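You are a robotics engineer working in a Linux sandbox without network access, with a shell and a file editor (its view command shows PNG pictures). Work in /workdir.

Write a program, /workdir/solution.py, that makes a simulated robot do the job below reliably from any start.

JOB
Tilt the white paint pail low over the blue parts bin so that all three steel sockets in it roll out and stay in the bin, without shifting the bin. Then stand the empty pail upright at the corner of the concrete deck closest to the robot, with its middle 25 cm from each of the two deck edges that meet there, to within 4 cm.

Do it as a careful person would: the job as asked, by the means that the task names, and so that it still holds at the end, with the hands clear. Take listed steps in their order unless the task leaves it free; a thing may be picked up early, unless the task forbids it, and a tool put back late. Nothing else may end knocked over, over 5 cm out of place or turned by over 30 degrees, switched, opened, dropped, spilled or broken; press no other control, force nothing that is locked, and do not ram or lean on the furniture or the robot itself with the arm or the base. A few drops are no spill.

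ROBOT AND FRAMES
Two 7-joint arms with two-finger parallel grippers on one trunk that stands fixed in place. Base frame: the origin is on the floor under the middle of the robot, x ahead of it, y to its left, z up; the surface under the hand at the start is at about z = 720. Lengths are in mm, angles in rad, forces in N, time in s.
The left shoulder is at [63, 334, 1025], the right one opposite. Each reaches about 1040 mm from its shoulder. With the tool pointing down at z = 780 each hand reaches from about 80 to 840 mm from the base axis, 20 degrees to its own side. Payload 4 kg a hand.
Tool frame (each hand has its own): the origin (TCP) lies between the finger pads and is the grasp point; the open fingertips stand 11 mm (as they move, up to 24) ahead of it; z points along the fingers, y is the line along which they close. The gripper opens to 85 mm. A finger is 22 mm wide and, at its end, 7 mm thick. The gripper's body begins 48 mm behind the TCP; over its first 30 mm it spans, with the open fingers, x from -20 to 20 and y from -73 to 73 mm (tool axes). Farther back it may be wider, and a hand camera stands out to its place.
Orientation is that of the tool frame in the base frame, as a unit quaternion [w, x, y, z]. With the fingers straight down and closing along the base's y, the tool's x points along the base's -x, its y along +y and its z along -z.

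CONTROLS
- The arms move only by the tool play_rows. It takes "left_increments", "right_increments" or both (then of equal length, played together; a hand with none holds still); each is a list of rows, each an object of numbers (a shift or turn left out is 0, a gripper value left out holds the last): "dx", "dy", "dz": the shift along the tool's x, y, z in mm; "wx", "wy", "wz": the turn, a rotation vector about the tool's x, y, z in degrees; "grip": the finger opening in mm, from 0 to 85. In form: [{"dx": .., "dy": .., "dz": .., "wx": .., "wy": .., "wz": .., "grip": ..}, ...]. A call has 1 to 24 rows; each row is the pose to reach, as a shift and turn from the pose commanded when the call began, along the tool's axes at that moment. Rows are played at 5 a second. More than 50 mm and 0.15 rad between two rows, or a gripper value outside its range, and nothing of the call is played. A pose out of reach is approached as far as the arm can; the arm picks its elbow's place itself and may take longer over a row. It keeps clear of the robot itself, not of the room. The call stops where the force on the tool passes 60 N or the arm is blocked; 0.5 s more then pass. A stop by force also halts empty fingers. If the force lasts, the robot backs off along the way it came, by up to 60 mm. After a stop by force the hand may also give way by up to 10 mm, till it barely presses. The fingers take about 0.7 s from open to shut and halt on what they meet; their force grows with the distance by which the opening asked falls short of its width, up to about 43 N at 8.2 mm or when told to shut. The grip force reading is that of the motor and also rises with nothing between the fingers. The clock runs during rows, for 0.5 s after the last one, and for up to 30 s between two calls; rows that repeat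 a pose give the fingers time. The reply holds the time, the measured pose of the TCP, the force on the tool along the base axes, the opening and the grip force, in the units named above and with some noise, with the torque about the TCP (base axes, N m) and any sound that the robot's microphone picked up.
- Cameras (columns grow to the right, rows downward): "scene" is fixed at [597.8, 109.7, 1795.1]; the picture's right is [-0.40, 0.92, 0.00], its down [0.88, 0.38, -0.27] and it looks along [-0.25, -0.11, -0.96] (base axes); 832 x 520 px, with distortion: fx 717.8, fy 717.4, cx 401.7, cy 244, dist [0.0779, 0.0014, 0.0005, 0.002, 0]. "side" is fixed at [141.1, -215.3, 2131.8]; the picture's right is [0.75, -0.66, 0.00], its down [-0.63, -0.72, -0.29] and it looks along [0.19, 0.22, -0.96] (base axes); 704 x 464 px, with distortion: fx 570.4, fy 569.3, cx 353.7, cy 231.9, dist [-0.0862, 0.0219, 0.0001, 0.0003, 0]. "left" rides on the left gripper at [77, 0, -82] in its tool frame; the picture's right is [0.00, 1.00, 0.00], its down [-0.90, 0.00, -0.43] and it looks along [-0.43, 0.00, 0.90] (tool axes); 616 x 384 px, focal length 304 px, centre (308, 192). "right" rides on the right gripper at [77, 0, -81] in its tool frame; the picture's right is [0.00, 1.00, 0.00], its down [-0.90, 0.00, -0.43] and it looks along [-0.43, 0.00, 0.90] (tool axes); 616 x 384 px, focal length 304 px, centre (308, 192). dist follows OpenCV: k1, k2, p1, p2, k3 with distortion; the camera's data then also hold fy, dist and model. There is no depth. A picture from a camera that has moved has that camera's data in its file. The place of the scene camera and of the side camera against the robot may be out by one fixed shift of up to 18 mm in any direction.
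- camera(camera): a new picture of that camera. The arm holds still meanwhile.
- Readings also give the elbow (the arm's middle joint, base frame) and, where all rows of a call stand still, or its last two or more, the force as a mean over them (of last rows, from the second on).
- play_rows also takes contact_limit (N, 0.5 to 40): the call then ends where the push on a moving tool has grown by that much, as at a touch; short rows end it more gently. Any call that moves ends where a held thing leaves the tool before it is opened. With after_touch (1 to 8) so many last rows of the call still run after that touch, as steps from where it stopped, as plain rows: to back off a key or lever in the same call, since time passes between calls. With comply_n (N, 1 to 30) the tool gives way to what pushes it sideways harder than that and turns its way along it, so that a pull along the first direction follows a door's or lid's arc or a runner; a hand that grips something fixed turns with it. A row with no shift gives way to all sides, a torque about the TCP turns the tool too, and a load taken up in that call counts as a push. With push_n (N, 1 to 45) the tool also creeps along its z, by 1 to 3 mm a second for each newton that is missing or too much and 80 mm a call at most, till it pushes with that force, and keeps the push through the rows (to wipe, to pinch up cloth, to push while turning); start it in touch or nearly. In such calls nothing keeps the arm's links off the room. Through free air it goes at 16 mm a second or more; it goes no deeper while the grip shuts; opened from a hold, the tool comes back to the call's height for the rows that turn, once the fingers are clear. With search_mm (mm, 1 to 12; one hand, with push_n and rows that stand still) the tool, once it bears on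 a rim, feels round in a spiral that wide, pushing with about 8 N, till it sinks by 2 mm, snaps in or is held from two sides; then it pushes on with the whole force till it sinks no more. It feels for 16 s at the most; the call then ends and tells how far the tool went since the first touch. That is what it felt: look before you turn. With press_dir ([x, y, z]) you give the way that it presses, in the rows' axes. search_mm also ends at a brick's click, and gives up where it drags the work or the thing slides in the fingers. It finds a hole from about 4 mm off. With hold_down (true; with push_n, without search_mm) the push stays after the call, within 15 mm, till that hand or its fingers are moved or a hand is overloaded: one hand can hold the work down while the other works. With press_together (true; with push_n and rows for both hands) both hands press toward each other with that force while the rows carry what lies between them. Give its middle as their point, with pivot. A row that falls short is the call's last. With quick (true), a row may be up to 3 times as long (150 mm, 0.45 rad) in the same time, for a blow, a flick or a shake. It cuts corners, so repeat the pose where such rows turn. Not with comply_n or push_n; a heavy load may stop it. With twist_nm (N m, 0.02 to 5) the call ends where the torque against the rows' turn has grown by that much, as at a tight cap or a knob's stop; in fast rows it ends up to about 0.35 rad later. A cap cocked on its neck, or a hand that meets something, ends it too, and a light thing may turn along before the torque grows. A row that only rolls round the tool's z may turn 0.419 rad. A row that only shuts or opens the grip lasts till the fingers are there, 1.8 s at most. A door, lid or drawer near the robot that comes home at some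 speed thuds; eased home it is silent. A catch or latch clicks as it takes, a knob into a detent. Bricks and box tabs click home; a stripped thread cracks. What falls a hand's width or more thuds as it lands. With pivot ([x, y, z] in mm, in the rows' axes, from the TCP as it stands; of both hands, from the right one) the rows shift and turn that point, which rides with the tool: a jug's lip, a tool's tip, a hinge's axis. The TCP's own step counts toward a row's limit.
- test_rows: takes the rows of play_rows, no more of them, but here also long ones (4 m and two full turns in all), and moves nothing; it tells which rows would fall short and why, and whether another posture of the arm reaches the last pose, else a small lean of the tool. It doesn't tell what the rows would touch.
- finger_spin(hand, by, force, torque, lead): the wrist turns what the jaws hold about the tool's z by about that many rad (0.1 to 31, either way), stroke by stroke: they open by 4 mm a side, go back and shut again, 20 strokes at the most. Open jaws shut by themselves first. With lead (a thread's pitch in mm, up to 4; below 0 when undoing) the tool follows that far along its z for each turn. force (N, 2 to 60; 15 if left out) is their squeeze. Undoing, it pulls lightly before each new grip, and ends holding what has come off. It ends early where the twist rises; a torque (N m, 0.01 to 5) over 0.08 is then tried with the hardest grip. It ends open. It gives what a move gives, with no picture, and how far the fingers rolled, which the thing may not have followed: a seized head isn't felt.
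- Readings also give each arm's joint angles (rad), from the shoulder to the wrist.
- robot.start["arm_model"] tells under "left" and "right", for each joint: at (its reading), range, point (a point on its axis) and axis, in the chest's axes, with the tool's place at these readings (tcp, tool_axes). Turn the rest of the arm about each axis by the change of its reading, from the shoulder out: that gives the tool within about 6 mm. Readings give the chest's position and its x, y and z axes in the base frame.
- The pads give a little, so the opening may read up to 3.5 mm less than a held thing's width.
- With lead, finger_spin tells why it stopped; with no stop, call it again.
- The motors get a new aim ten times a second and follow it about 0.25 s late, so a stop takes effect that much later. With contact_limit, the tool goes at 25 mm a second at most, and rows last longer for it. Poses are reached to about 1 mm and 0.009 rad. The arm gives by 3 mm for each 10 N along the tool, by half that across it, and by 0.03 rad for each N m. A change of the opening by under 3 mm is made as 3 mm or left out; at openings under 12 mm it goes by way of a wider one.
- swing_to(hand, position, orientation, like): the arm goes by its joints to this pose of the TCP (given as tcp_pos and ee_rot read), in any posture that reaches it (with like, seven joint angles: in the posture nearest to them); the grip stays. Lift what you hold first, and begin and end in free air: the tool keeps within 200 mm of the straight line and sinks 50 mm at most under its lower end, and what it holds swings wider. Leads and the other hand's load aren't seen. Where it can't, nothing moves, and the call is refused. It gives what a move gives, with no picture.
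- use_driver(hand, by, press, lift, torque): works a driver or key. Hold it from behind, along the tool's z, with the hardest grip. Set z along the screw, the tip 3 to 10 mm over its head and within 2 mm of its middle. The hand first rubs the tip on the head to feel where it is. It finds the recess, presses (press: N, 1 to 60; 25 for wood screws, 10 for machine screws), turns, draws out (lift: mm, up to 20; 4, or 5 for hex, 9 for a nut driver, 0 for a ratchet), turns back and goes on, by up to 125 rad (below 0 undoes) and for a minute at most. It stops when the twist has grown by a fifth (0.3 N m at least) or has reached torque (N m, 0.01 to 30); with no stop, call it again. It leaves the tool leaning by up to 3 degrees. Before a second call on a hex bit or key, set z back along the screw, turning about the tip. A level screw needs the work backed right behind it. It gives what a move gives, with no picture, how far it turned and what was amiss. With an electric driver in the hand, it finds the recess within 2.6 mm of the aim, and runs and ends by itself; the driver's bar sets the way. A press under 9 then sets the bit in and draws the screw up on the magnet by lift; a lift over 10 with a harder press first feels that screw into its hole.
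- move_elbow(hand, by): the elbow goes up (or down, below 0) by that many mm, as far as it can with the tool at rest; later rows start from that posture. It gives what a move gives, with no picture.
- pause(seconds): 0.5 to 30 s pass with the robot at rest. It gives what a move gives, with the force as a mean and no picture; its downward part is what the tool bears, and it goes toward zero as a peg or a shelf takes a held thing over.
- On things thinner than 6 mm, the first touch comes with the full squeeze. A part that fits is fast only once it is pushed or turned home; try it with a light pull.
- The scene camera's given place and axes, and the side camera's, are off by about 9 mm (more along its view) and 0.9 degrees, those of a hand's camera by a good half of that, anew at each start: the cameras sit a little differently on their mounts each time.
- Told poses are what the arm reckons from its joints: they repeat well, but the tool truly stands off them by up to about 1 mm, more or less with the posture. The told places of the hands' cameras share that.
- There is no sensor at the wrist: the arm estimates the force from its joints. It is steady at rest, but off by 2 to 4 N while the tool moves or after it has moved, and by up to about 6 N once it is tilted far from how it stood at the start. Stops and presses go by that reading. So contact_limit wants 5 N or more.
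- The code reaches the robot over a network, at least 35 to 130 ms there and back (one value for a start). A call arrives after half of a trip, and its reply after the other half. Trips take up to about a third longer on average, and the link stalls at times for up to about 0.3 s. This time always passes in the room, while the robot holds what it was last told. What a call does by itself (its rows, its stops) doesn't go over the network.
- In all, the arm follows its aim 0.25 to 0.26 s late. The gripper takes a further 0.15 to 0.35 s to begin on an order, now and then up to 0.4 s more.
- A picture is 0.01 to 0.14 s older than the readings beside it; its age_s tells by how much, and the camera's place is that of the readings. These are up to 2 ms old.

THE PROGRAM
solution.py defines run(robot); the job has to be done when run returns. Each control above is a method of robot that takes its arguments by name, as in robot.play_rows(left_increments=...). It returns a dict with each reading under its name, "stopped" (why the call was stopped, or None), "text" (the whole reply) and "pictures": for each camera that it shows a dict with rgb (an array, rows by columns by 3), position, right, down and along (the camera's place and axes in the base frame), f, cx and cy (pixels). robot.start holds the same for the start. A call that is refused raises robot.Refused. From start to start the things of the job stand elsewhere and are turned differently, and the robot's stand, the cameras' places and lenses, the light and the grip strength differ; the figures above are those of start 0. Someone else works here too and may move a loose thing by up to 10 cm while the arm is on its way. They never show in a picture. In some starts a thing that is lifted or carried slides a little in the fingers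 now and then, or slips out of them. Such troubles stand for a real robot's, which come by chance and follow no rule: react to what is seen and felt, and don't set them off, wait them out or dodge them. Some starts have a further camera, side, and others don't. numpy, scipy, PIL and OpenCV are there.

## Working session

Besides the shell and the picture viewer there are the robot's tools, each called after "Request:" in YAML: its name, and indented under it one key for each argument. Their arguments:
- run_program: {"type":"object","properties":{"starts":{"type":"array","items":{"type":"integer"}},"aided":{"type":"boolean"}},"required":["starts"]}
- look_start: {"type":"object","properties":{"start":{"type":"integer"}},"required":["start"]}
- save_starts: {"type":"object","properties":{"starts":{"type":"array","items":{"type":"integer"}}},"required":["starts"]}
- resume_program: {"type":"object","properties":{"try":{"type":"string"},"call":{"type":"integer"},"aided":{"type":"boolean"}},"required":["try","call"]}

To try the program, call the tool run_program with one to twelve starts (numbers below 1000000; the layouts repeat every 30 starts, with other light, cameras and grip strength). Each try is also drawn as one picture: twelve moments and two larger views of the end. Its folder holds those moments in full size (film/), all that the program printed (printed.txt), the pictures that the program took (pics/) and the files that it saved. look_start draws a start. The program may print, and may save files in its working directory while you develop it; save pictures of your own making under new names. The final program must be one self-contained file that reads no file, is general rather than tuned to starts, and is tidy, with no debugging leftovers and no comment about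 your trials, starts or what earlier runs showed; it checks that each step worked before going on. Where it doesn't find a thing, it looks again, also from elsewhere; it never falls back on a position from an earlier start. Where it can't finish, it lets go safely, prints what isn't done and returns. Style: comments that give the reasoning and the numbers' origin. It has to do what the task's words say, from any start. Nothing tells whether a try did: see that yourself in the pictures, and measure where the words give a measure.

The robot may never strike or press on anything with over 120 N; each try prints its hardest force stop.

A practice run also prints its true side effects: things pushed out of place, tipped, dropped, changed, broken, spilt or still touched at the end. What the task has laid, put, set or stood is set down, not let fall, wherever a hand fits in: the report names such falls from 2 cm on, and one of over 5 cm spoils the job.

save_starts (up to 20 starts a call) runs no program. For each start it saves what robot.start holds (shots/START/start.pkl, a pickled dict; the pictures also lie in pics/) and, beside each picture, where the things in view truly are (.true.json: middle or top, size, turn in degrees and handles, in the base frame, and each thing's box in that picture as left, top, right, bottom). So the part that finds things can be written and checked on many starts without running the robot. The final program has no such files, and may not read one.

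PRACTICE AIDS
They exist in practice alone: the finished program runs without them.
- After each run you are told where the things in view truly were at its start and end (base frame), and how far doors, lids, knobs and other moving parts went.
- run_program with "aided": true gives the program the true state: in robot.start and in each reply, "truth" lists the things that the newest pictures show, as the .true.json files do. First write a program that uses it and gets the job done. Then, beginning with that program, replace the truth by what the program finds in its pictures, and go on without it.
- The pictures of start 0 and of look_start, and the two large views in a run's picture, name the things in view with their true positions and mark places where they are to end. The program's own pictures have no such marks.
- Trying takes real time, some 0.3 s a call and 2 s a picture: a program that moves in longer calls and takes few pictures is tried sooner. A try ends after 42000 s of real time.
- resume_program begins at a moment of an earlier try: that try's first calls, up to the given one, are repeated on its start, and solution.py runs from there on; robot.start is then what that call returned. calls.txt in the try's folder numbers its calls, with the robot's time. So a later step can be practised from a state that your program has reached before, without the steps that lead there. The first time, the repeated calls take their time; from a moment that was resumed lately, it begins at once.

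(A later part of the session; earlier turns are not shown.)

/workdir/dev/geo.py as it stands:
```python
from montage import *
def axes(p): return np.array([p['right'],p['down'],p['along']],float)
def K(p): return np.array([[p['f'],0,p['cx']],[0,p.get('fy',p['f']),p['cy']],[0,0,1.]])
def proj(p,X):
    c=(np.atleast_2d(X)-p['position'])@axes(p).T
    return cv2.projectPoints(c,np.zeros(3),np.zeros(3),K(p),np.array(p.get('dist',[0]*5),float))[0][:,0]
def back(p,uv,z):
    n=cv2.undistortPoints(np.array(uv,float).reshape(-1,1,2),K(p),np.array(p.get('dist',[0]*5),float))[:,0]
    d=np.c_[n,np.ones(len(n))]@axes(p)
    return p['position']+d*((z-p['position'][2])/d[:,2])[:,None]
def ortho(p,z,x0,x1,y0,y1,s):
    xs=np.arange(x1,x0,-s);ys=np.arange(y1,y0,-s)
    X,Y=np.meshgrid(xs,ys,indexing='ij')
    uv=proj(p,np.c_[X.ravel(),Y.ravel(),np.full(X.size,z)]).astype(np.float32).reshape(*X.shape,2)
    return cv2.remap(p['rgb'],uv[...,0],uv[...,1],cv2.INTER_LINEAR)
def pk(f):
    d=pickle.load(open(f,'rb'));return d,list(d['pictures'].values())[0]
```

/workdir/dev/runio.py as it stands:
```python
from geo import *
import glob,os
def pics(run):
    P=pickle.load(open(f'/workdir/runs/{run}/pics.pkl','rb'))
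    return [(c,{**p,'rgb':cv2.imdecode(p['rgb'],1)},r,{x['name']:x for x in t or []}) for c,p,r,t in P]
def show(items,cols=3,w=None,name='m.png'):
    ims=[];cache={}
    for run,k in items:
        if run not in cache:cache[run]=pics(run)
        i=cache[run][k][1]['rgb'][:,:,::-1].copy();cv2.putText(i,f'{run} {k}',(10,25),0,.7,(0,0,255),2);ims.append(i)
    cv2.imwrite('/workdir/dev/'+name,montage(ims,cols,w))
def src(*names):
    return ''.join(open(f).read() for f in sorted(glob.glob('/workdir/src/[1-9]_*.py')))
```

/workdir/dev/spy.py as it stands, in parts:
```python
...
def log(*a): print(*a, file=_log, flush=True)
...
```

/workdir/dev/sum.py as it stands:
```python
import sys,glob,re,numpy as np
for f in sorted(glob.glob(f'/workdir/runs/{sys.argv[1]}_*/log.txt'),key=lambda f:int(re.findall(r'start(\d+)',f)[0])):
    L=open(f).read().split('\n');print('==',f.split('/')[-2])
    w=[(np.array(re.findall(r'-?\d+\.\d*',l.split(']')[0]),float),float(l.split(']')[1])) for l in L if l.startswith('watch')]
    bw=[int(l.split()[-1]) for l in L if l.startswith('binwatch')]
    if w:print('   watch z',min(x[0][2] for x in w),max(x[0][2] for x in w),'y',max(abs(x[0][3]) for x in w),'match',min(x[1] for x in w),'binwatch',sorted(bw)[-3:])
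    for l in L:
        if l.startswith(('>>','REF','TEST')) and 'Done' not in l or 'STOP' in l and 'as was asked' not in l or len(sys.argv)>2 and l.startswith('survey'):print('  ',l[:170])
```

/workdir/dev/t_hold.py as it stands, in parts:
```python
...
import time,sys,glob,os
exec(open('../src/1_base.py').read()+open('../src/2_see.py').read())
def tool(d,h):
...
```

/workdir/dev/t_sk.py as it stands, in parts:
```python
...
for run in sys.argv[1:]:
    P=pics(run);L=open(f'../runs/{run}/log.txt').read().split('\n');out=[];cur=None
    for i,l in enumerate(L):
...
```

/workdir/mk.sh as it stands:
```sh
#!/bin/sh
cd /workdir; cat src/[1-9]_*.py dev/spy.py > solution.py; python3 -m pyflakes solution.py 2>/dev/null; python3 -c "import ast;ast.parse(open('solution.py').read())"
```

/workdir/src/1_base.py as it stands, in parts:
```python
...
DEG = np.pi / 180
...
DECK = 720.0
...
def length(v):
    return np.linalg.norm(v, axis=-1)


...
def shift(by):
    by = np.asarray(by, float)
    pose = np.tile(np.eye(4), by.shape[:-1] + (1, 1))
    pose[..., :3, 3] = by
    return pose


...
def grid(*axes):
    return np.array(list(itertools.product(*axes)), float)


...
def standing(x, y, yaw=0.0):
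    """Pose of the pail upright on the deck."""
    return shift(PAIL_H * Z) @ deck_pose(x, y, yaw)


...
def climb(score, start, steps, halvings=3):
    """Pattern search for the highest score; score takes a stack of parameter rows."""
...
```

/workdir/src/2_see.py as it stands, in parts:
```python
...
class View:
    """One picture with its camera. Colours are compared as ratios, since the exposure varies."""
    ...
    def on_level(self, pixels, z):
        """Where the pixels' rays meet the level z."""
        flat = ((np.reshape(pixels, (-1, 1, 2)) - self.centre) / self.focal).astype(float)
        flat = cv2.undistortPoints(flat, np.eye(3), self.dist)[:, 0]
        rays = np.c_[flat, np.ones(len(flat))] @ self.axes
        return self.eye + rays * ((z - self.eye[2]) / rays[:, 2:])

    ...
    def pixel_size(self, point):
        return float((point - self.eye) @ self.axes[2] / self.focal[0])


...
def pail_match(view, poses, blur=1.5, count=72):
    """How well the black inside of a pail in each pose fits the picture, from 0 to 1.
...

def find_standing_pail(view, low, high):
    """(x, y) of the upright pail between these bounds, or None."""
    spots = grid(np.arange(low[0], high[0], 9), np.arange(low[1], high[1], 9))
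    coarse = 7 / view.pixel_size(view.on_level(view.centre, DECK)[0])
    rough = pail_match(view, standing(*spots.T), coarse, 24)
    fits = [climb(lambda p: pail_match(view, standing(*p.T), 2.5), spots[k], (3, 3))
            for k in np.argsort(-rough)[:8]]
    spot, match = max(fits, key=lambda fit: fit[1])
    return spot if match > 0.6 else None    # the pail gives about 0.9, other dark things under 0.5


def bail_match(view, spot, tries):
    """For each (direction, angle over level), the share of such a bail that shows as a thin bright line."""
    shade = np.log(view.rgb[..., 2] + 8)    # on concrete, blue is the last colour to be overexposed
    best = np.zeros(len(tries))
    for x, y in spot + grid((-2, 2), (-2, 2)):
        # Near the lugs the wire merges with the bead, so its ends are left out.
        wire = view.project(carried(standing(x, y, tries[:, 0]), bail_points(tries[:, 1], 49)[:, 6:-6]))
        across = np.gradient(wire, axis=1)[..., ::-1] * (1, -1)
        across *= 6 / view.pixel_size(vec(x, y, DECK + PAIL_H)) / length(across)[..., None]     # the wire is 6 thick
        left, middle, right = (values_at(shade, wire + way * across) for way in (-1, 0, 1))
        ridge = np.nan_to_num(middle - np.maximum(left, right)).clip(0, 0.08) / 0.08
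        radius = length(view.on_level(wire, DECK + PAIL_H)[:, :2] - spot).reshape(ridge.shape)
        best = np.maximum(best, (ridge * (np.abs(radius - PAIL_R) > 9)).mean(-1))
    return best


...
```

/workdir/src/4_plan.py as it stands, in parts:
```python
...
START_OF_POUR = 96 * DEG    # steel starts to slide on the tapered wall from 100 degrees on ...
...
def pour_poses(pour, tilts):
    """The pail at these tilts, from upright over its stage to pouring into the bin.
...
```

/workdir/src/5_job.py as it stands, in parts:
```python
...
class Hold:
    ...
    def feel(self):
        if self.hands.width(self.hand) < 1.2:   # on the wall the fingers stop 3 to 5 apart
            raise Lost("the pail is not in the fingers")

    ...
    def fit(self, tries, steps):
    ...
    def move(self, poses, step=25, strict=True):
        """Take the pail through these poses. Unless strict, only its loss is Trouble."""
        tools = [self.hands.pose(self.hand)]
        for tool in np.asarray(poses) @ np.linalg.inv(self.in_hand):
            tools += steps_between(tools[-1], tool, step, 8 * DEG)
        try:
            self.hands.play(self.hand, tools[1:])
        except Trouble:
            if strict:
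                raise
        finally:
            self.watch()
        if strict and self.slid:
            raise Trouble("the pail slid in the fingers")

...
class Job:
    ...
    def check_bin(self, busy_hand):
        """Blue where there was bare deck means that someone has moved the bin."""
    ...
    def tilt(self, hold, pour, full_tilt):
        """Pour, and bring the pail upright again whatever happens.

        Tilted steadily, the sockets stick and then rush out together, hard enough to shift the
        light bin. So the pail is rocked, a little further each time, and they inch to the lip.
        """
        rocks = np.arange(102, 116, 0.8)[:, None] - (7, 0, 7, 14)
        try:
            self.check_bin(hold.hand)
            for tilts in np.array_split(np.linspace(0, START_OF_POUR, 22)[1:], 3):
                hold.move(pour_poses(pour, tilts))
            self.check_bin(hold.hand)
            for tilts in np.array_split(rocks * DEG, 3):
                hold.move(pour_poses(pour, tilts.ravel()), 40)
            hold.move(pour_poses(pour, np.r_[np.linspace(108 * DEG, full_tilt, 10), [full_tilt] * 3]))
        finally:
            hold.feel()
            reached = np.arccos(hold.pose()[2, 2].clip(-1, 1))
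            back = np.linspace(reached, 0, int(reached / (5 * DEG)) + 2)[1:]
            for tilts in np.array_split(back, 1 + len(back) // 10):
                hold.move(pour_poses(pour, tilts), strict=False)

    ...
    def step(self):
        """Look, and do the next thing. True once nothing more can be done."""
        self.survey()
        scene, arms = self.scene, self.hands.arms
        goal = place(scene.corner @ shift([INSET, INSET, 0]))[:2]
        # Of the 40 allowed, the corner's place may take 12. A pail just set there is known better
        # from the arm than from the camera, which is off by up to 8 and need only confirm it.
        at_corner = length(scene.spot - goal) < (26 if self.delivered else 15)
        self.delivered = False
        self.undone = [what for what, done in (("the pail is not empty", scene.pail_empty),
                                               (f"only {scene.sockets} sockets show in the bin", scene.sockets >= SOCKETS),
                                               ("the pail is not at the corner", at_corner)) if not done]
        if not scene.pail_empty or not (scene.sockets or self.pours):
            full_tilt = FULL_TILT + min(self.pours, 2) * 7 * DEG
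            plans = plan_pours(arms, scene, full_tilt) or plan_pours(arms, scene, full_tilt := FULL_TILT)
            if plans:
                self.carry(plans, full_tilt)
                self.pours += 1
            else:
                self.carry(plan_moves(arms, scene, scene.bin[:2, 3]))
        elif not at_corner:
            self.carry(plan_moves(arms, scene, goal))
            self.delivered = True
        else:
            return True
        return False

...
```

Request:
run_program:
  starts: [3,4,6,24,40,41,42,43,44,45,46,47]

```text
start 3: the program ran to its end; ended at 201 s after 138 calls; force stops 0; side effects: none; picture: runs/012_start3/film.png
truly, at the start (base frame, mm): paint pail middle [480.0, -80.0, 815.0], turned -90.0 degrees; parts bin middle [456.0, 364.0, 782.0], turned -43.0 degrees; 14 mm socket middle [480.0, -110.0, 740.0], turned -90.0 degrees; 17 mm socket middle [455.0, -80.0, 740.0], turned -90.0 degrees; 19 mm socket middle [505.0, -80.0, 740.0], turned -90.0 degrees; deck end top [460.0, -230.0, 720.0], turned -90.0 degrees; pail handle middle [524.0, -30.0, 907.0], turned to -0.0 degrees (shut 0.0, open 160.0)
truly, at the end (base frame, mm): paint pail middle [499.0, -248.0, 815.0], turned -39.0 degrees; parts bin middle [455.0, 365.0, 782.0], turned -43.0 degrees; 14 mm socket middle [443.0, 407.0, 735.0], turned -47.0 degrees; 17 mm socket middle [407.0, 397.0, 740.0], turned 81.0 degrees; 19 mm socket middle [373.0, 358.0, 740.0], turned 169.0 degrees; deck end top [460.0, -230.0, 720.0], turned -90.0 degrees
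truly, parts that move: pail handle turns from 0 (shut) to 160 (open) degrees: -0 at the start, -0 to -0 on the way, -0 at the end; degreaser bottle trigger turns from 0 (shut) to 20 (open) degrees: -0 at the start, -0 to -0 on the way, -0 at the end
Done.

start 4: the program ran to its end; ended at 250 s after 163 calls; force stops 0; side effects: none; picture: runs/012_start4/film.png
truly, at the start (base frame, mm): paint pail middle [430.0, -130.0, 815.0], turned -90.0 degrees; parts bin middle [434.0, 303.0, 782.0], turned 145.0 degrees; 14 mm socket middle [430.0, -160.0, 740.0], turned -90.0 degrees; 17 mm socket middle [405.0, -130.0, 740.0], turned -90.0 degrees; 19 mm socket middle [455.0, -130.0, 740.0], turned -90.0 degrees; deck end top [410.0, -280.0, 720.0], turned -90.0 degrees; pail handle middle [474.0, -80.0, 907.0], turned to -0.0 degrees (shut 0.0, open 160.0)
truly, at the end (base frame, mm): paint pail middle [454.0, -301.0, 815.0], turned -8.0 degrees; parts bin middle [434.0, 303.0, 782.0], turned 145.0 degrees; 14 mm socket middle [481.0, 384.0, 734.0], turned -155.0 degrees; 17 mm socket middle [352.0, 266.0, 737.0], turned -97.0 degrees; 19 mm socket middle [454.0, 381.0, 737.0], turned -170.0 degrees; deck end top [410.0, -280.0, 720.0], turned -90.0 degrees
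truly, parts that move: pail handle turns from 0 (shut) to 160 (open) degrees: -0 at the start, -0 to -0 on the way, -0 at the end; degreaser bottle trigger turns from 0 (shut) to 20 (open) degrees: -0 at the start, -0 to -0 on the way, -0 at the end
Looking again: the pail slid in the fingers
Done.

start 6: the program ran to its end; ended at 228 s after 129 calls; force stops 0; side effects: none; picture: runs/012_start6/film.png
truly, at the start (base frame, mm): paint pail middle [480.0, -80.0, 815.0], turned -90.0 degrees; parts bin middle [358.0, 358.0, 782.0], turned 55.0 degrees; 14 mm socket middle [480.0, -110.0, 740.0], turned -90.0 degrees; 17 mm socket middle [455.0, -80.0, 740.0], turned -90.0 degrees; 19 mm socket middle [505.0, -80.0, 740.0], turned -90.0 degrees; deck end top [460.0, -230.0, 720.0], turned -90.0 degrees; pail handle middle [524.0, -30.0, 907.0], turned to -0.0 degrees (shut 0.0, open 160.0)
truly, at the end (base frame, mm): paint pail middle [502.0, -244.0, 815.0], turned -77.0 degrees; parts bin middle [358.0, 358.0, 782.0], turned 55.0 degrees; 14 mm socket middle [305.0, 458.0, 734.0], turned -39.0 degrees; 17 mm socket middle [334.0, 434.0, 736.0], turned 103.0 degrees; 19 mm socket middle [436.0, 297.0, 737.0], turned -35.0 degrees; deck end top [460.0, -230.0, 720.0], turned -90.0 degrees
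truly, parts that move: pail handle turns from 0 (shut) to 160 (open) degrees: -0 at the start, -0 to -0 on the way, -0 at the end; degreaser bottle trigger turns from 0 (shut) to 20 (open) degrees: -0 at the start, -0 to -0 on the way, -0 at the end
Done.

start 24: the program ran to its end; ended at 200 s after 119 calls; force stops 0; side effects: none; picture: runs/012_start24/film.png
truly, at the start (base frame, mm): paint pail middle [430.0, -80.0, 815.0], turned -90.0 degrees; parts bin middle [520.0, 175.0, 782.0], turned -11.0 degrees; 14 mm socket middle [430.0, -110.0, 740.0], turned -90.0 degrees; 17 mm socket middle [405.0, -80.0, 740.0], turned -90.0 degrees; 19 mm socket middle [455.0, -80.0, 740.0], turned -90.0 degrees; deck end top [410.0, -230.0, 720.0], turned -90.0 degrees; pail handle middle [474.0, -30.0, 907.0], turned to -0.0 degrees (shut 0.0, open 160.0)
truly, at the end (base frame, mm): paint pail middle [457.0, -243.0, 815.0], turned -117.0 degrees; parts bin middle [520.0, 175.0, 782.0], turned -11.0 degrees; 14 mm socket middle [558.0, 230.0, 740.0], turned -66.0 degrees; 17 mm socket middle [524.0, 242.0, 737.0], turned 4.0 degrees; 19 mm socket middle [544.0, 180.0, 738.0], turned -170.0 degrees; deck end top [410.0, -230.0, 720.0], turned -90.0 degrees
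truly, parts that move: pail handle turns from 0 (shut) to 160 (open) degrees: -0 at the start, -0 to -0 on the way, -0 at the end; degreaser bottle trigger turns from 0 (shut) to 20 (open) degrees: -0 at the start, -0 to -0 on the way, -0 at the end
Done.

start 40: the program ran to its end; ended at 310 s after 204 calls; force stops 0; side effects: none; picture: runs/012_start40/film.png
truly, at the start (base frame, mm): paint pail middle [430.0, -80.0, 815.0], turned -90.0 degrees; parts bin middle [658.0, 171.0, 782.0], turned 149.0 degrees; 14 mm socket middle [430.0, -110.0, 740.0], turned -90.0 degrees; 17 mm socket middle [405.0, -80.0, 740.0], turned -90.0 degrees; 19 mm socket middle [455.0, -80.0, 740.0], turned -90.0 degrees; deck end top [410.0, -230.0, 720.0], turned -90.0 degrees; pail handle middle [474.0, -30.0, 907.0], turned to -0.0 degrees (shut 0.0, open 160.0)
truly, at the end (base frame, mm): paint pail middle [457.0, -245.0, 815.0], turned -3.0 degrees; parts bin middle [657.0, 171.0, 782.0], turned 149.0 degrees; 14 mm socket middle [617.0, 219.0, 735.0], turned -27.0 degrees; 17 mm socket middle [620.0, 180.0, 740.0], turned 14.0 degrees; 19 mm socket middle [641.0, 163.0, 738.0], turned -25.0 degrees; deck end top [410.0, -230.0, 720.0], turned -90.0 degrees
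truly, parts that move: pail handle turns from 0 (shut) to 160 (open) degrees: -0 at the start, -0 to 0.1 on the way, -0 at the end; degreaser bottle trigger turns from 0 (shut) to 20 (open) degrees: -0 at the start, -0 to -0 on the way, -0 at the end
Looking again: the fingers met something on their way down
Done.

start 41: the program ran to its end; ended at 196 s after 135 calls; force stops 0; side effects: none; picture: runs/012_start41/film.png
truly, at the start (base frame, mm): paint pail middle [430.0, -30.0, 815.0], turned -90.0 degrees; parts bin middle [404.0, 450.0, 782.0], turned 126.0 degrees; 14 mm socket middle [430.0, -60.0, 740.0], turned -90.0 degrees; 17 mm socket middle [405.0, -30.0, 740.0], turned -90.0 degrees; 19 mm socket middle [455.0, -30.0, 740.0], turned -90.0 degrees; deck end top [410.0, -180.0, 720.0], turned -90.0 degrees; pail handle middle [474.0, 20.0, 907.0], turned to -0.0 degrees (shut 0.0, open 160.0)
truly, at the end (base frame, mm): paint pail middle [449.0, -200.0, 815.0], turned -66.0 degrees; parts bin middle [403.0, 452.0, 782.0], turned 127.0 degrees; 14 mm socket middle [424.0, 538.0, 734.0], turned -68.0 degrees; 17 mm socket middle [413.0, 505.0, 736.0], turned -135.0 degrees; 19 mm socket middle [379.0, 428.0, 738.0], turned 144.0 degrees; deck end top [410.0, -180.0, 720.0], turned -90.0 degrees
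truly, parts that move: pail handle turns from 0 (shut) to 160 (open) degrees: -0 at the start, -0 to -0 on the way, -0 at the end; degreaser bottle trigger turns from 0 (shut) to 20 (open) degrees: -0 at the start, -0 to -0 on the way, -0 at the end
Done.

start 42: the program ran to its end; ended at 252 s after 170 calls; force stops 0; side effects: none; picture: runs/012_start42/film.png
truly, at the start (base frame, mm): paint pail middle [430.0, -80.0, 815.0], turned -90.0 degrees; parts bin middle [416.0, 437.0, 782.0], turned 178.0 degrees; 14 mm socket middle [430.0, -110.0, 740.0], turned -90.0 degrees; 17 mm socket middle [405.0, -80.0, 740.0], turned -90.0 degrees; 19 mm socket middle [455.0, -80.0, 740.0], turned -90.0 degrees; deck end top [410.0, -230.0, 720.0], turned -90.0 degrees; pail handle middle [474.0, -30.0, 907.0], turned to -0.0 degrees (shut 0.0, open 160.0)
truly, at the end (base frame, mm): paint pail middle [444.0, -247.0, 815.0], turned -103.0 degrees; parts bin middle [414.0, 437.0, 782.0], turned 178.0 degrees; 14 mm socket middle [407.0, 487.0, 735.0], turned 163.0 degrees; 17 mm socket middle [361.0, 442.0, 736.0], turned 13.0 degrees; 19 mm socket middle [401.0, 526.0, 740.0], turned -143.0 degrees; deck end top [410.0, -230.0, 720.0], turned -90.0 degrees
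truly, parts that move: pail handle turns from 0 (shut) to 160 (open) degrees: -0 at the start, -0 to 0.1 on the way, -0 at the end; degreaser bottle trigger turns from 0 (shut) to 20 (open) degrees: -0 at the start, -0 to -0 on the way, -0 at the end
Looking again: the pail slid in the fingers
Done.

start 43: the program ran to its end; ended at 258 s after 161 calls; force stops 0; side effects: none; picture: runs/012_start43/film.png
truly, at the start (base frame, mm): paint pail middle [430.0, -130.0, 815.0], turned -90.0 degrees; parts bin middle [495.0, 369.0, 782.0], turned -38.0 degrees; 14 mm socket middle [430.0, -160.0, 740.0], turned -90.0 degrees; 17 mm socket middle [405.0, -130.0, 740.0], turned -90.0 degrees; 19 mm socket middle [455.0, -130.0, 740.0], turned -90.0 degrees; deck end top [410.0, -280.0, 720.0], turned -90.0 degrees; pail handle middle [474.0, -80.0, 907.0], turned to -0.0 degrees (shut 0.0, open 160.0)
truly, at the end (base frame, mm): paint pail middle [448.0, -291.0, 815.0], turned -1.0 degrees; parts bin middle [495.0, 369.0, 782.0], turned -38.0 degrees; 14 mm socket middle [562.0, 428.0, 735.0], turned 126.0 degrees; 17 mm socket middle [452.0, 312.0, 737.0], turned -37.0 degrees; 19 mm socket middle [480.0, 342.0, 738.0], turned -5.0 degrees
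truly, parts that move: pail handle turns from 0 (shut) to 160 (open) degrees: -0 at the start, -0 to 0.1 on the way, -0 at the end; degreaser bottle trigger turns from 0 (shut) to 20 (open) degrees: -0 at the start, -0 to -0 on the way, -0 at the end
Looking again: the pail slid in the fingers
Done.

start 44: the program ran to its end; ended at 285 s after 187 calls; force stops 0; side effects: none; picture: runs/012_start44/film.png
truly, at the start (base frame, mm): paint pail middle [480.0, -80.0, 815.0], turned -90.0 degrees; parts bin middle [379.0, 326.0, 782.0], turned 75.0 degrees; 14 mm socket middle [480.0, -110.0, 740.0], turned -90.0 degrees; 17 mm socket middle [455.0, -80.0, 740.0], turned -90.0 degrees; 19 mm socket middle [505.0, -80.0, 740.0], turned -90.0 degrees; deck end top [460.0, -230.0, 720.0], turned -90.0 degrees; pail handle middle [524.0, -30.0, 907.0], turned to -0.0 degrees (shut 0.0, open 160.0)
truly, at the end (base frame, mm): paint pail middle [512.0, -252.0, 815.0], turned -97.0 degrees; parts bin middle [379.0, 326.0, 782.0], turned 75.0 degrees; 14 mm socket middle [413.0, 378.0, 740.0], turned -63.0 degrees; 17 mm socket middle [366.0, 369.0, 740.0], turned -9.0 degrees; 19 mm socket middle [348.0, 336.0, 738.0], turned 49.0 degrees
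truly, parts that move: pail handle turns from 0 (shut) to 160 (open) degrees: -0 at the start, -0 to 0.1 on the way, -0 at the end; degreaser bottle trigger turns from 0 (shut) to 20 (open) degrees: -0 at the start, -0 to -0 on the way, -0 at the end
Done.

start 45: the program ran to its end; ended at 276 s after 165 calls; force stops 0; side effects: none; picture: runs/012_start45/film.png
truly, at the start (base frame, mm): paint pail middle [430.0, -80.0, 815.0], turned -90.0 degrees; parts bin middle [399.0, 383.0, 782.0], turned 129.0 degrees; 14 mm socket middle [430.0, -110.0, 740.0], turned -90.0 degrees; 17 mm socket middle [405.0, -80.0, 740.0], turned -90.0 degrees; 19 mm socket middle [455.0, -80.0, 740.0], turned -90.0 degrees; deck end top [410.0, -230.0, 720.0], turned -90.0 degrees; pail handle middle [474.0, -30.0, 907.0], turned to -0.0 degrees (shut 0.0, open 160.0)
truly, at the end (base frame, mm): paint pail middle [452.0, -244.0, 815.0], turned -73.0 degrees; parts bin middle [398.0, 384.0, 782.0], turned 129.0 degrees; 14 mm socket middle [382.0, 440.0, 740.0], turned 84.0 degrees; 17 mm socket middle [346.0, 415.0, 740.0], turned 90.0 degrees; 19 mm socket middle [440.0, 473.0, 738.0], turned 161.0 degrees
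truly, parts that move: pail handle turns from 0 (shut) to 160 (open) degrees: -0 at the start, -0 to 0.1 on the way, -0 at the end; degreaser bottle trigger turns from 0 (shut) to 20 (open) degrees: -0 at the start, -0 to -0 on the way, -0 at the end
Looking again: the pail slid in the fingers
Looking again: the pail slid in the fingers
Done.

start 46: the program ran to its end; ended at 242 s after 147 calls; force stops 0; side effects: none; picture: runs/012_start46/film.png
truly, at the start (base frame, mm): paint pail middle [480.0, -80.0, 815.0], turned -90.0 degrees; parts bin middle [560.0, 335.0, 782.0], turned -172.0 degrees; 14 mm socket middle [480.0, -110.0, 740.0], turned -90.0 degrees; 17 mm socket middle [455.0, -80.0, 740.0], turned -90.0 degrees; 19 mm socket middle [505.0, -80.0, 740.0], turned -90.0 degrees; deck end top [460.0, -230.0, 720.0], turned -90.0 degrees; pail handle middle [524.0, -30.0, 907.0], turned to -0.0 degrees (shut 0.0, open 160.0)
truly, at the end (base frame, mm): paint pail middle [501.0, -246.0, 815.0], turned -97.0 degrees; parts bin middle [561.0, 336.0, 782.0], turned -172.0 degrees; 14 mm socket middle [559.0, 428.0, 735.0], turned 88.0 degrees; 17 mm socket middle [558.0, 396.0, 737.0], turned 165.0 degrees; 19 mm socket middle [578.0, 341.0, 740.0], turned 117.0 degrees; deck end top [460.0, -230.0, 720.0], turned -90.0 degrees
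truly, parts that move: pail handle turns from 0 (shut) to 160 (open) degrees: -0 at the start, -0 to -0 on the way, -0 at the end; degreaser bottle trigger turns from 0 (shut) to 20 (open) degrees: -0 at the start, -0 to -0 on the way, -0 at the end
Looking again: the pail has been moved
Done.

start 47: the program ran to its end; ended at 258 s after 136 calls; force stops 0; side effects: none; picture: runs/012_start47/film.png
truly, at the start (base frame, mm): paint pail middle [480.0, -130.0, 815.0], turned -90.0 degrees; parts bin middle [566.0, 122.0, 782.0], turned -137.0 degrees; 14 mm socket middle [480.0, -160.0, 740.0], turned -90.0 degrees; 17 mm socket middle [455.0, -130.0, 740.0], turned -90.0 degrees; 19 mm socket middle [505.0, -130.0, 740.0], turned -90.0 degrees; deck end top [460.0, -280.0, 720.0], turned -90.0 degrees; pail handle middle [524.0, -80.0, 907.0], turned to -0.0 degrees (shut 0.0, open 160.0)
truly, at the end (base frame, mm): paint pail middle [502.0, -299.0, 815.0], turned -73.0 degrees; parts bin middle [568.0, 123.0, 782.0], turned -138.0 degrees; 14 mm socket middle [660.0, 104.0, 734.0], turned -153.0 degrees; 17 mm socket middle [577.0, 189.0, 736.0], turned -60.0 degrees; 19 mm socket middle [621.0, 134.0, 740.0], turned 87.0 degrees; deck end top [460.0, -280.0, 720.0], turned -90.0 degrees
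truly, parts that move: pail handle turns from 0 (shut) to 160 (open) degrees: -0 at the start, -0 to -0 on the way, -0 at the end; degreaser bottle trigger turns from 0 (shut) to 20 (open) degrees: -0 at the start, -0 to -0 on the way, -0 at the end
Looking again: the pail slid in the fingers
Looking again: the pail slid in the fingers
Done.
```

```bash
cd /workdir; python3 dev/sum.py 012 | cut -c1-150; grep -h "^survey\|^hover\|>>" runs/012_start{40,44,46}/log.txt | cut -c1-120; grep -B6 -A1 "met something" runs/012_start40/log.txt | cut -c1-250
```

```text
== 012_start3
   watch z -17.2 6.5 y 4.9 match 0.35 binwatch [0, 0, 0]
== 012_start4
   watch z -13.0 34.0 y 1.1 match 0.88 binwatch [0, 0, 0]
   >> Looking again: the pail slid in the fingers
== 012_start6
   watch z 0.0 22.0 y 3.2 match 0.74 binwatch [0, 0, 0]
== 012_start24
   watch z -5.0 2.5 y 1.5 match 0.79 binwatch [0, 0, 0]
== 012_start40
   watch z -0.8 20.2 y 3.7 match 0.84 binwatch [0, 0, 0]
   >> Looking again: the fingers met something on their way down
== 012_start41
   watch z -2.8 1.2 y 0.6 match 0.85 binwatch [0, 0, 0]
== 012_start42
   watch z -15.2 32.0 y 1.1 match 0.86 binwatch [0, 0, 0]
   >> Looking again: the pail slid in the fingers
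== 012_start43
   watch z -8.0 37.8 y 4.5 match 0.78 binwatch [0, 0, 0]
   >> Looking again: the pail slid in the fingers
== 012_start44
   watch z -3.2 5.2 y 3.2 match 0.82 binwatch [0, 0, 0]
== 012_start45
   watch z -17.0 25.5 y 1.5 match 0.49 binwatch [0, 0, 0]
   >> Looking again: the pail slid in the fingers
   >> Looking again: the pail slid in the fingers
== 012_start46
   watch z -1.0 3.0 y 0.8 match 0.77 binwatch [0, 0, 0]
   >> Looking again: the pail has been moved
== 012_start47
   watch z -12.5 20.5 y 1.1 match 0.47 binwatch [0, 0, 0]
   >> Looking again: the pail slid in the fingers
   >> Looking again: the pail slid in the fingers
survey [429. -80.] [48. 10.] steel 1703 0 bin [667. 170.] -121 corner [ 200. -497.] -0.5
hover left 1.58 [438.975 -77.625]
survey [623. 398.] [140.  10.] steel 0 3 bin [665. 170.] -122 corner [ 200. -497.] -0.5
hover left 4.03 [616.475 385.075]
>> Looking again: the fingers met something on their way down
survey [695. 408.] [144.  10.] steel 0 3 bin [663. 165.] -122 corner [ 200. -497.] -0.5
hover left -0.06 [695.6  410.25]
survey [410.  56.] [136.  10.] steel 0 3 bin [663. 165.] -121 corner [ 200. -497.] -0.5
hover right 4.55 [405.875  64.35 ]
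survey [ 456. -246.] [140.  10.] steel 0 3 bin [663. 164.] -122 corner [ 200. -497.] -0.5
>> Done.
survey [481. -78.] [40. 10.] steel 1848 0 bin [378. 324.] 164 corner [ 254. -497.] -0.2
hover left 2.06 [483.5   -82.725]
survey [434. 124.] [56. 10.] steel 367 2 bin [377. 324.] 165 corner [ 254. -497.] -0.2
hover left 1.89 [439.85  122.925]
survey [424. 121.] [44. 10.] steel 0 3 bin [377. 324.] 165 corner [ 254. -497.] -0.2
hover right 4.55 [426.475 118.05 ]
survey [ 514. -250.] [44. 10.] steel 0 3 bin [377. 324.] 165 corner [ 254. -497.] -0.2
>> Done.
survey [473. -76.] [48. 10.] steel 1702 0 bin [562. 336.] -82 corner [ 245. -492.] -0.2
hover left 1.55 [483.85  -80.875]
survey [595. 116.] [40. 10.] steel 0 3 bin [564. 336.] -82 corner [ 245. -492.] -0.2
hover right 4.39 None
>> Looking again: the pail has been moved
survey [594. 115.] [44. 10.] steel 0 3 bin [562. 334.] -82 corner [ 245. -492.] -0.2
hover right 4.39 [595.85  120.075]
survey [ 494. -245.] [36. 10.] steel 0 3 bin [563. 335.] -83 corner [ 245. -492.] -0.2
>> Done.
  swin l 165.4 [ 642.  367. 1085.] w 50.4 0.1 Fz 1.5 
  play l 166.7 [693. 370. 968.] w 50.4 0.1 Fz 2.3 
 pic51 left 166.7
hover left 4.03 [616.475 385.075]
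  play l 167.7 [687. 356. 940.] w 50.4 0.2 Fz 0.6 
  play l 169.3 [687. 356. 930.] w 50.4 0.0 Fz 0.9 STOP stopped in row 4 (left hand): the force on the tool changed by as much as was asked; the commanded pose now li
>> Looking again: the fingers met something on their way down
  play l 170.9 [ 686.  356. 1013.] w 50.4 0.1 Fz -2.4 
```

```bash
cd /workdir/dev; grep -B1 "^hover" ../runs/012_start46/log.txt | grep pic; awk '/^ pic/{p=$1" "$2} /^watch/{print p, $0} /^survey/{print p, $1} /heard/{print}' ../runs/012_start44/log.txt | sed -n 6,16p;  awk '/^ pic/{p=$1" "$2} /^survey/{print p, $1}' ../runs/012_start40/log.txt
```

```text
 pic9 left 68.9
 pic43 right 153.6
 pic50 right 188.2
pic24 left watch [ 0.  -0.   2.  -1.5  0.1] 0.94
pic25 left watch [ 0.   0.   2.  -1.9  0.1] 0.94
pic29 left watch [ 0.   0.   2.2 -1.9  0.2] 0.95
pic30 left watch [ 0.   0.   1.5 -1.9 -0.1] 0.93
  play l 108.5 [ 399.  287. 1025.] w 3.6 16.7 Fz -2.3 heard: thud, thud 
pic31 left watch [ 0.   0.   1.8 -1.9  0.2] 0.94
pic32 left watch [ 0.   0.   2.  -1.9  0.2] 0.82
pic33 left watch [ 0.  -0.   2.2 -1.9  0.1] 0.95
pic34 left watch [ 0.  -0.   2.5 -2.4 -0.4] 0.93
pic35 left watch [ 0.  -0.   5.2 -3.  -0.1] 0.93
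pic36 left watch [ 0.  -0.   4.8 -3.2 -0.3] 0.93
pic8 right survey
pic50 left survey
pic57 left survey
pic83 left survey
pic105 right survey
```

```bash
cd /workdir/dev; python3 -c "
from runio import *
show([('012_start46',43),('012_start46',50),('012_start44',30),('012_start44',31),('012_start44',32),('012_start44',33),('012_start40',51),('012_start40',57),('012_start40',52)],3,500)"
```

```text
(no output)
```

View /workdir/dev/m.png

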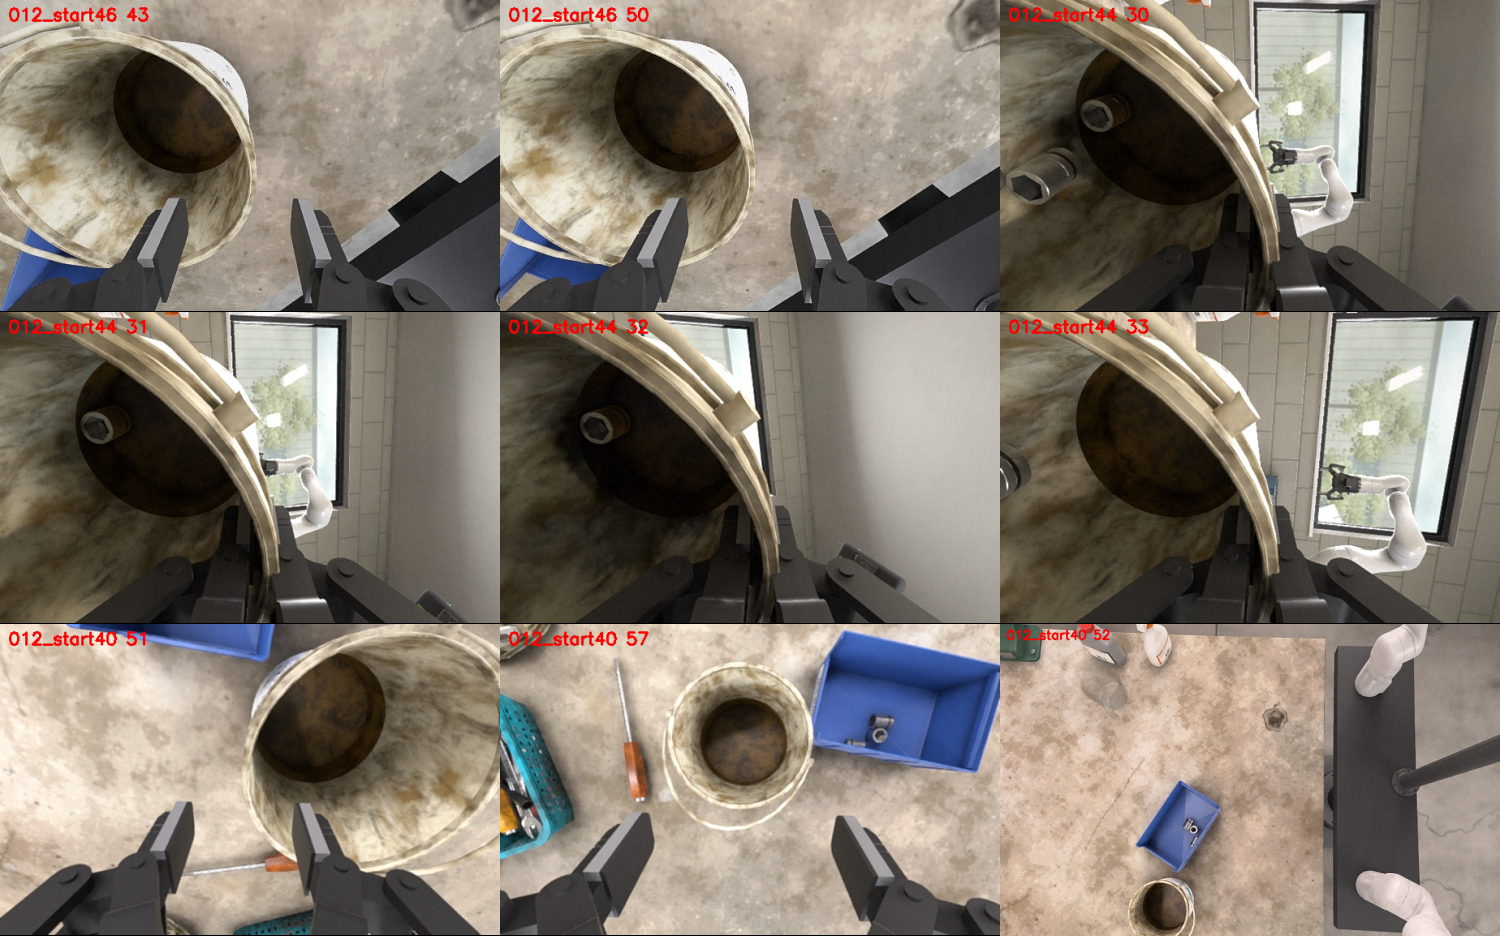

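```bash
cd /workdir/dev; cat > t_h2.py <<'E'
from runio import *
exec(src())
P=pics('012_start46')
for k,spot in ((43,(595,116)),(50,(594,115))):
    view=View(P[k][1]);spot=np.array(spot,float);low,high=spot-40,spot+40
    spots = grid(np.arange(low[0], high[0], 9), np.arange(low[1], high[1], 9))
    coarse = 7 / view.pixel_size(view.on_level(view.centre, DECK)[0])
    rough = pail_match(view, standing(*spots.T), coarse, 24)
    print(coarse,[(spots[k],rough[k].round(2),climb(lambda p: pail_match(view, standing(*p.T), 2.5), spots[k], (3, 3))) for k in np.argsort(-rough)[:2]])
    for z in (-8,-4,0,4,8):
        print(z,climb(lambda p: pail_match(view, shift(z*Z)@standing(*p.T), 2.5), spot, (3, 3)))
E
python3 t_h2.py
```

```text
5.830814591231088 [(array([600., 121.]), np.float64(0.8), (array([599.625, 118.375]), np.float64(0.5824113733570024))), (array([591., 121.]), np.float64(0.73), (array([596.625, 122.5  ]), np.float64(0.5852261122220043)))]
-8 (array([599.875, 120.125]), np.float64(0.45292560600952264))
-4 (array([600.25 , 119.375]), np.float64(0.5158189443469753))
0 (array([596.5 , 119.75]), np.float64(0.609213288258335))
4 (array([596.125, 118.625]), np.float64(0.8716479536820643))
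8 (array([596.125, 117.125]), np.float64(0.9268599970676125))
5.824057847929938 [(array([599., 120.]), np.float64(0.93), (array([596., 120.]), np.float64(0.647952982327701))), (array([590., 120.]), np.float64(0.78), (array([596., 120.]), np.float64(0.647952982327701)))]
-8 (array([597.  , 111.25]), np.float64(0.35522405634903365))
-4 (array([593.25, 120.25]), np.float64(0.4962366406921881))
0 (array([595.125, 125.875]), np.float64(0.577137298385748))
4 (array([595.5 , 118.75]), np.float64(0.8808419261728287))
8 (array([596.25, 117.25]), np.float64(0.9302220993710788))
```

```bash
cd /workdir/dev; cp ../src/2_see.py /tmp/see_old.py; python3 - <<'E'
s=open('../src/2_see.py').read()
a=s.index('    fits = [climb(lambda p: pail_match(view, standing(*p.T), 2.5)');b=s.index('def bail_match(')
s=s[:a]+'''
    def fine(tries):
        # From close by, the camera's own offset of some mm in height spoils the fit, so a little is allowed.
        return pail_match(view, shift(tries[:, 2:] * Z) @ standing(*tries.T[:2]), 2.5) - (tries[:, 2] / 40) ** 2

    fits = [climb(fine, (*spots[k], 0), (3, 3, 3)) for k in np.argsort(-rough)[:8]]
    best, match = max(fits, key=lambda fit: fit[1])
    return best[:2] if match > 0.6 else None    # the pail gives about 0.9, other dark things under 0.5


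'''+s[b:]
open('../src/2_see.py','w').write(s)
E
cat > t_h3.py <<'E'
from runio import *
exec(src().replace("return best[:2] if match > 0.6","find_standing_pail.m=match;return best[:2] if match > 0.6"));new=find_standing_pail
G={};exec(open('../src/1_base.py').read()+open('/tmp/see_old.py').read(),G);old=G['find_standing_pail']
for run in ['011_start%d'%s for s in (0,1,3,4,6,29)]:
    P=pics(run);L=open(f'../runs/{run}/log.txt').read().split('\n');res={}
    for l in L:
        if l.startswith(' pic'): k=int(l.split()[0][3:])
        if l.startswith(('hover','survey')):
          for kk,name in ((k,l[:5]),)+(((k-5,'fixed'),) if l[0]=='s' and P[k-5][0]=='scene' else ()):
            v=View(P[kk][1]);t=np.array(P[k][3]['paint pail']['centre'][:2]);a,b=old(v,t-40,t+40),new(v,t-40,t+40)
            res.setdefault(name,[]).append((99 if a is None else length(a-t),99 if b is None else length(b-t),new.m))
    print(run,{n:(np.max(r,0)[:2].round(1),np.min(r,0)[2].round(2)) for n,r in res.items()})
E
python3 t_h3.py
```

```text
011_start0 {'surve': (array([11.1, 11.1]), np.float64(0.93)), 'fixed': (array([14.1, 14.1]), np.float64(0.95)), 'hover': (array([9.7, 9.9]), np.float64(0.93))}
011_start1 {'surve': (array([6.7, 6.7]), np.float64(0.91)), 'hover': (array([3.5, 3.5]), np.float64(0.93))}
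011_start3 {'surve': (array([4. , 3.9]), np.float64(0.88)), 'fixed': (array([17.3, 16.9]), np.float64(0.92)), 'hover': (array([2.1, 3.5]), np.float64(0.9))}
011_start4 {'surve': (array([9.1, 9.1]), np.float64(0.89)), 'fixed': (array([7.6, 7.6]), np.float64(0.94)), 'hover': (array([ 9.3, 10. ]), np.float64(0.91))}
011_start6 {'surve': (array([8.2, 8.2]), np.float64(0.87)), 'fixed': (array([25.1, 25.1]), np.float64(0.92)), 'hover': (array([4.1, 2.6]), np.float64(0.88))}
011_start29 {'surve': (array([6.8, 6.8]), np.float64(0.9)), 'fixed': (array([7.3, 7.3]), np.float64(0.95)), 'hover': (array([8.2, 8.5]), np.float64(0.93))}
```

```bash
cd /workdir; python3 - <<'E'
s=open('src/5_job.py').read()
a=s.index("        rocks = np.arange(102, 116, 0.8)");b=s.index("        finally:\n            hold.feel()\n            reached")
s=s[:a]+'''        peaks = np.r_[np.arange(102, 115, 0.8) * DEG, np.linspace(116 * DEG, full_tilt, 5)]
        rocks = peaks[:, None] - np.array([7, 0, 7, 14]) * DEG
        try:
            self.check_bin(hold.hand)
            for tilts in np.array_split(np.linspace(0, START_OF_POUR, 22)[1:], 3):
                hold.move(pour_poses(pour, tilts))
            for tilts in np.array_split(rocks, 4):
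                self.check_bin(hold.hand)
                hold.move(pour_poses(pour, tilts.ravel()), 40)
'''+s[b:]
s=s.replace("which is off by up to 8 and","which is off by about 10 and")
open('src/5_job.py','w').write(s)
E
./mk.sh
```

```text
(no output)
```

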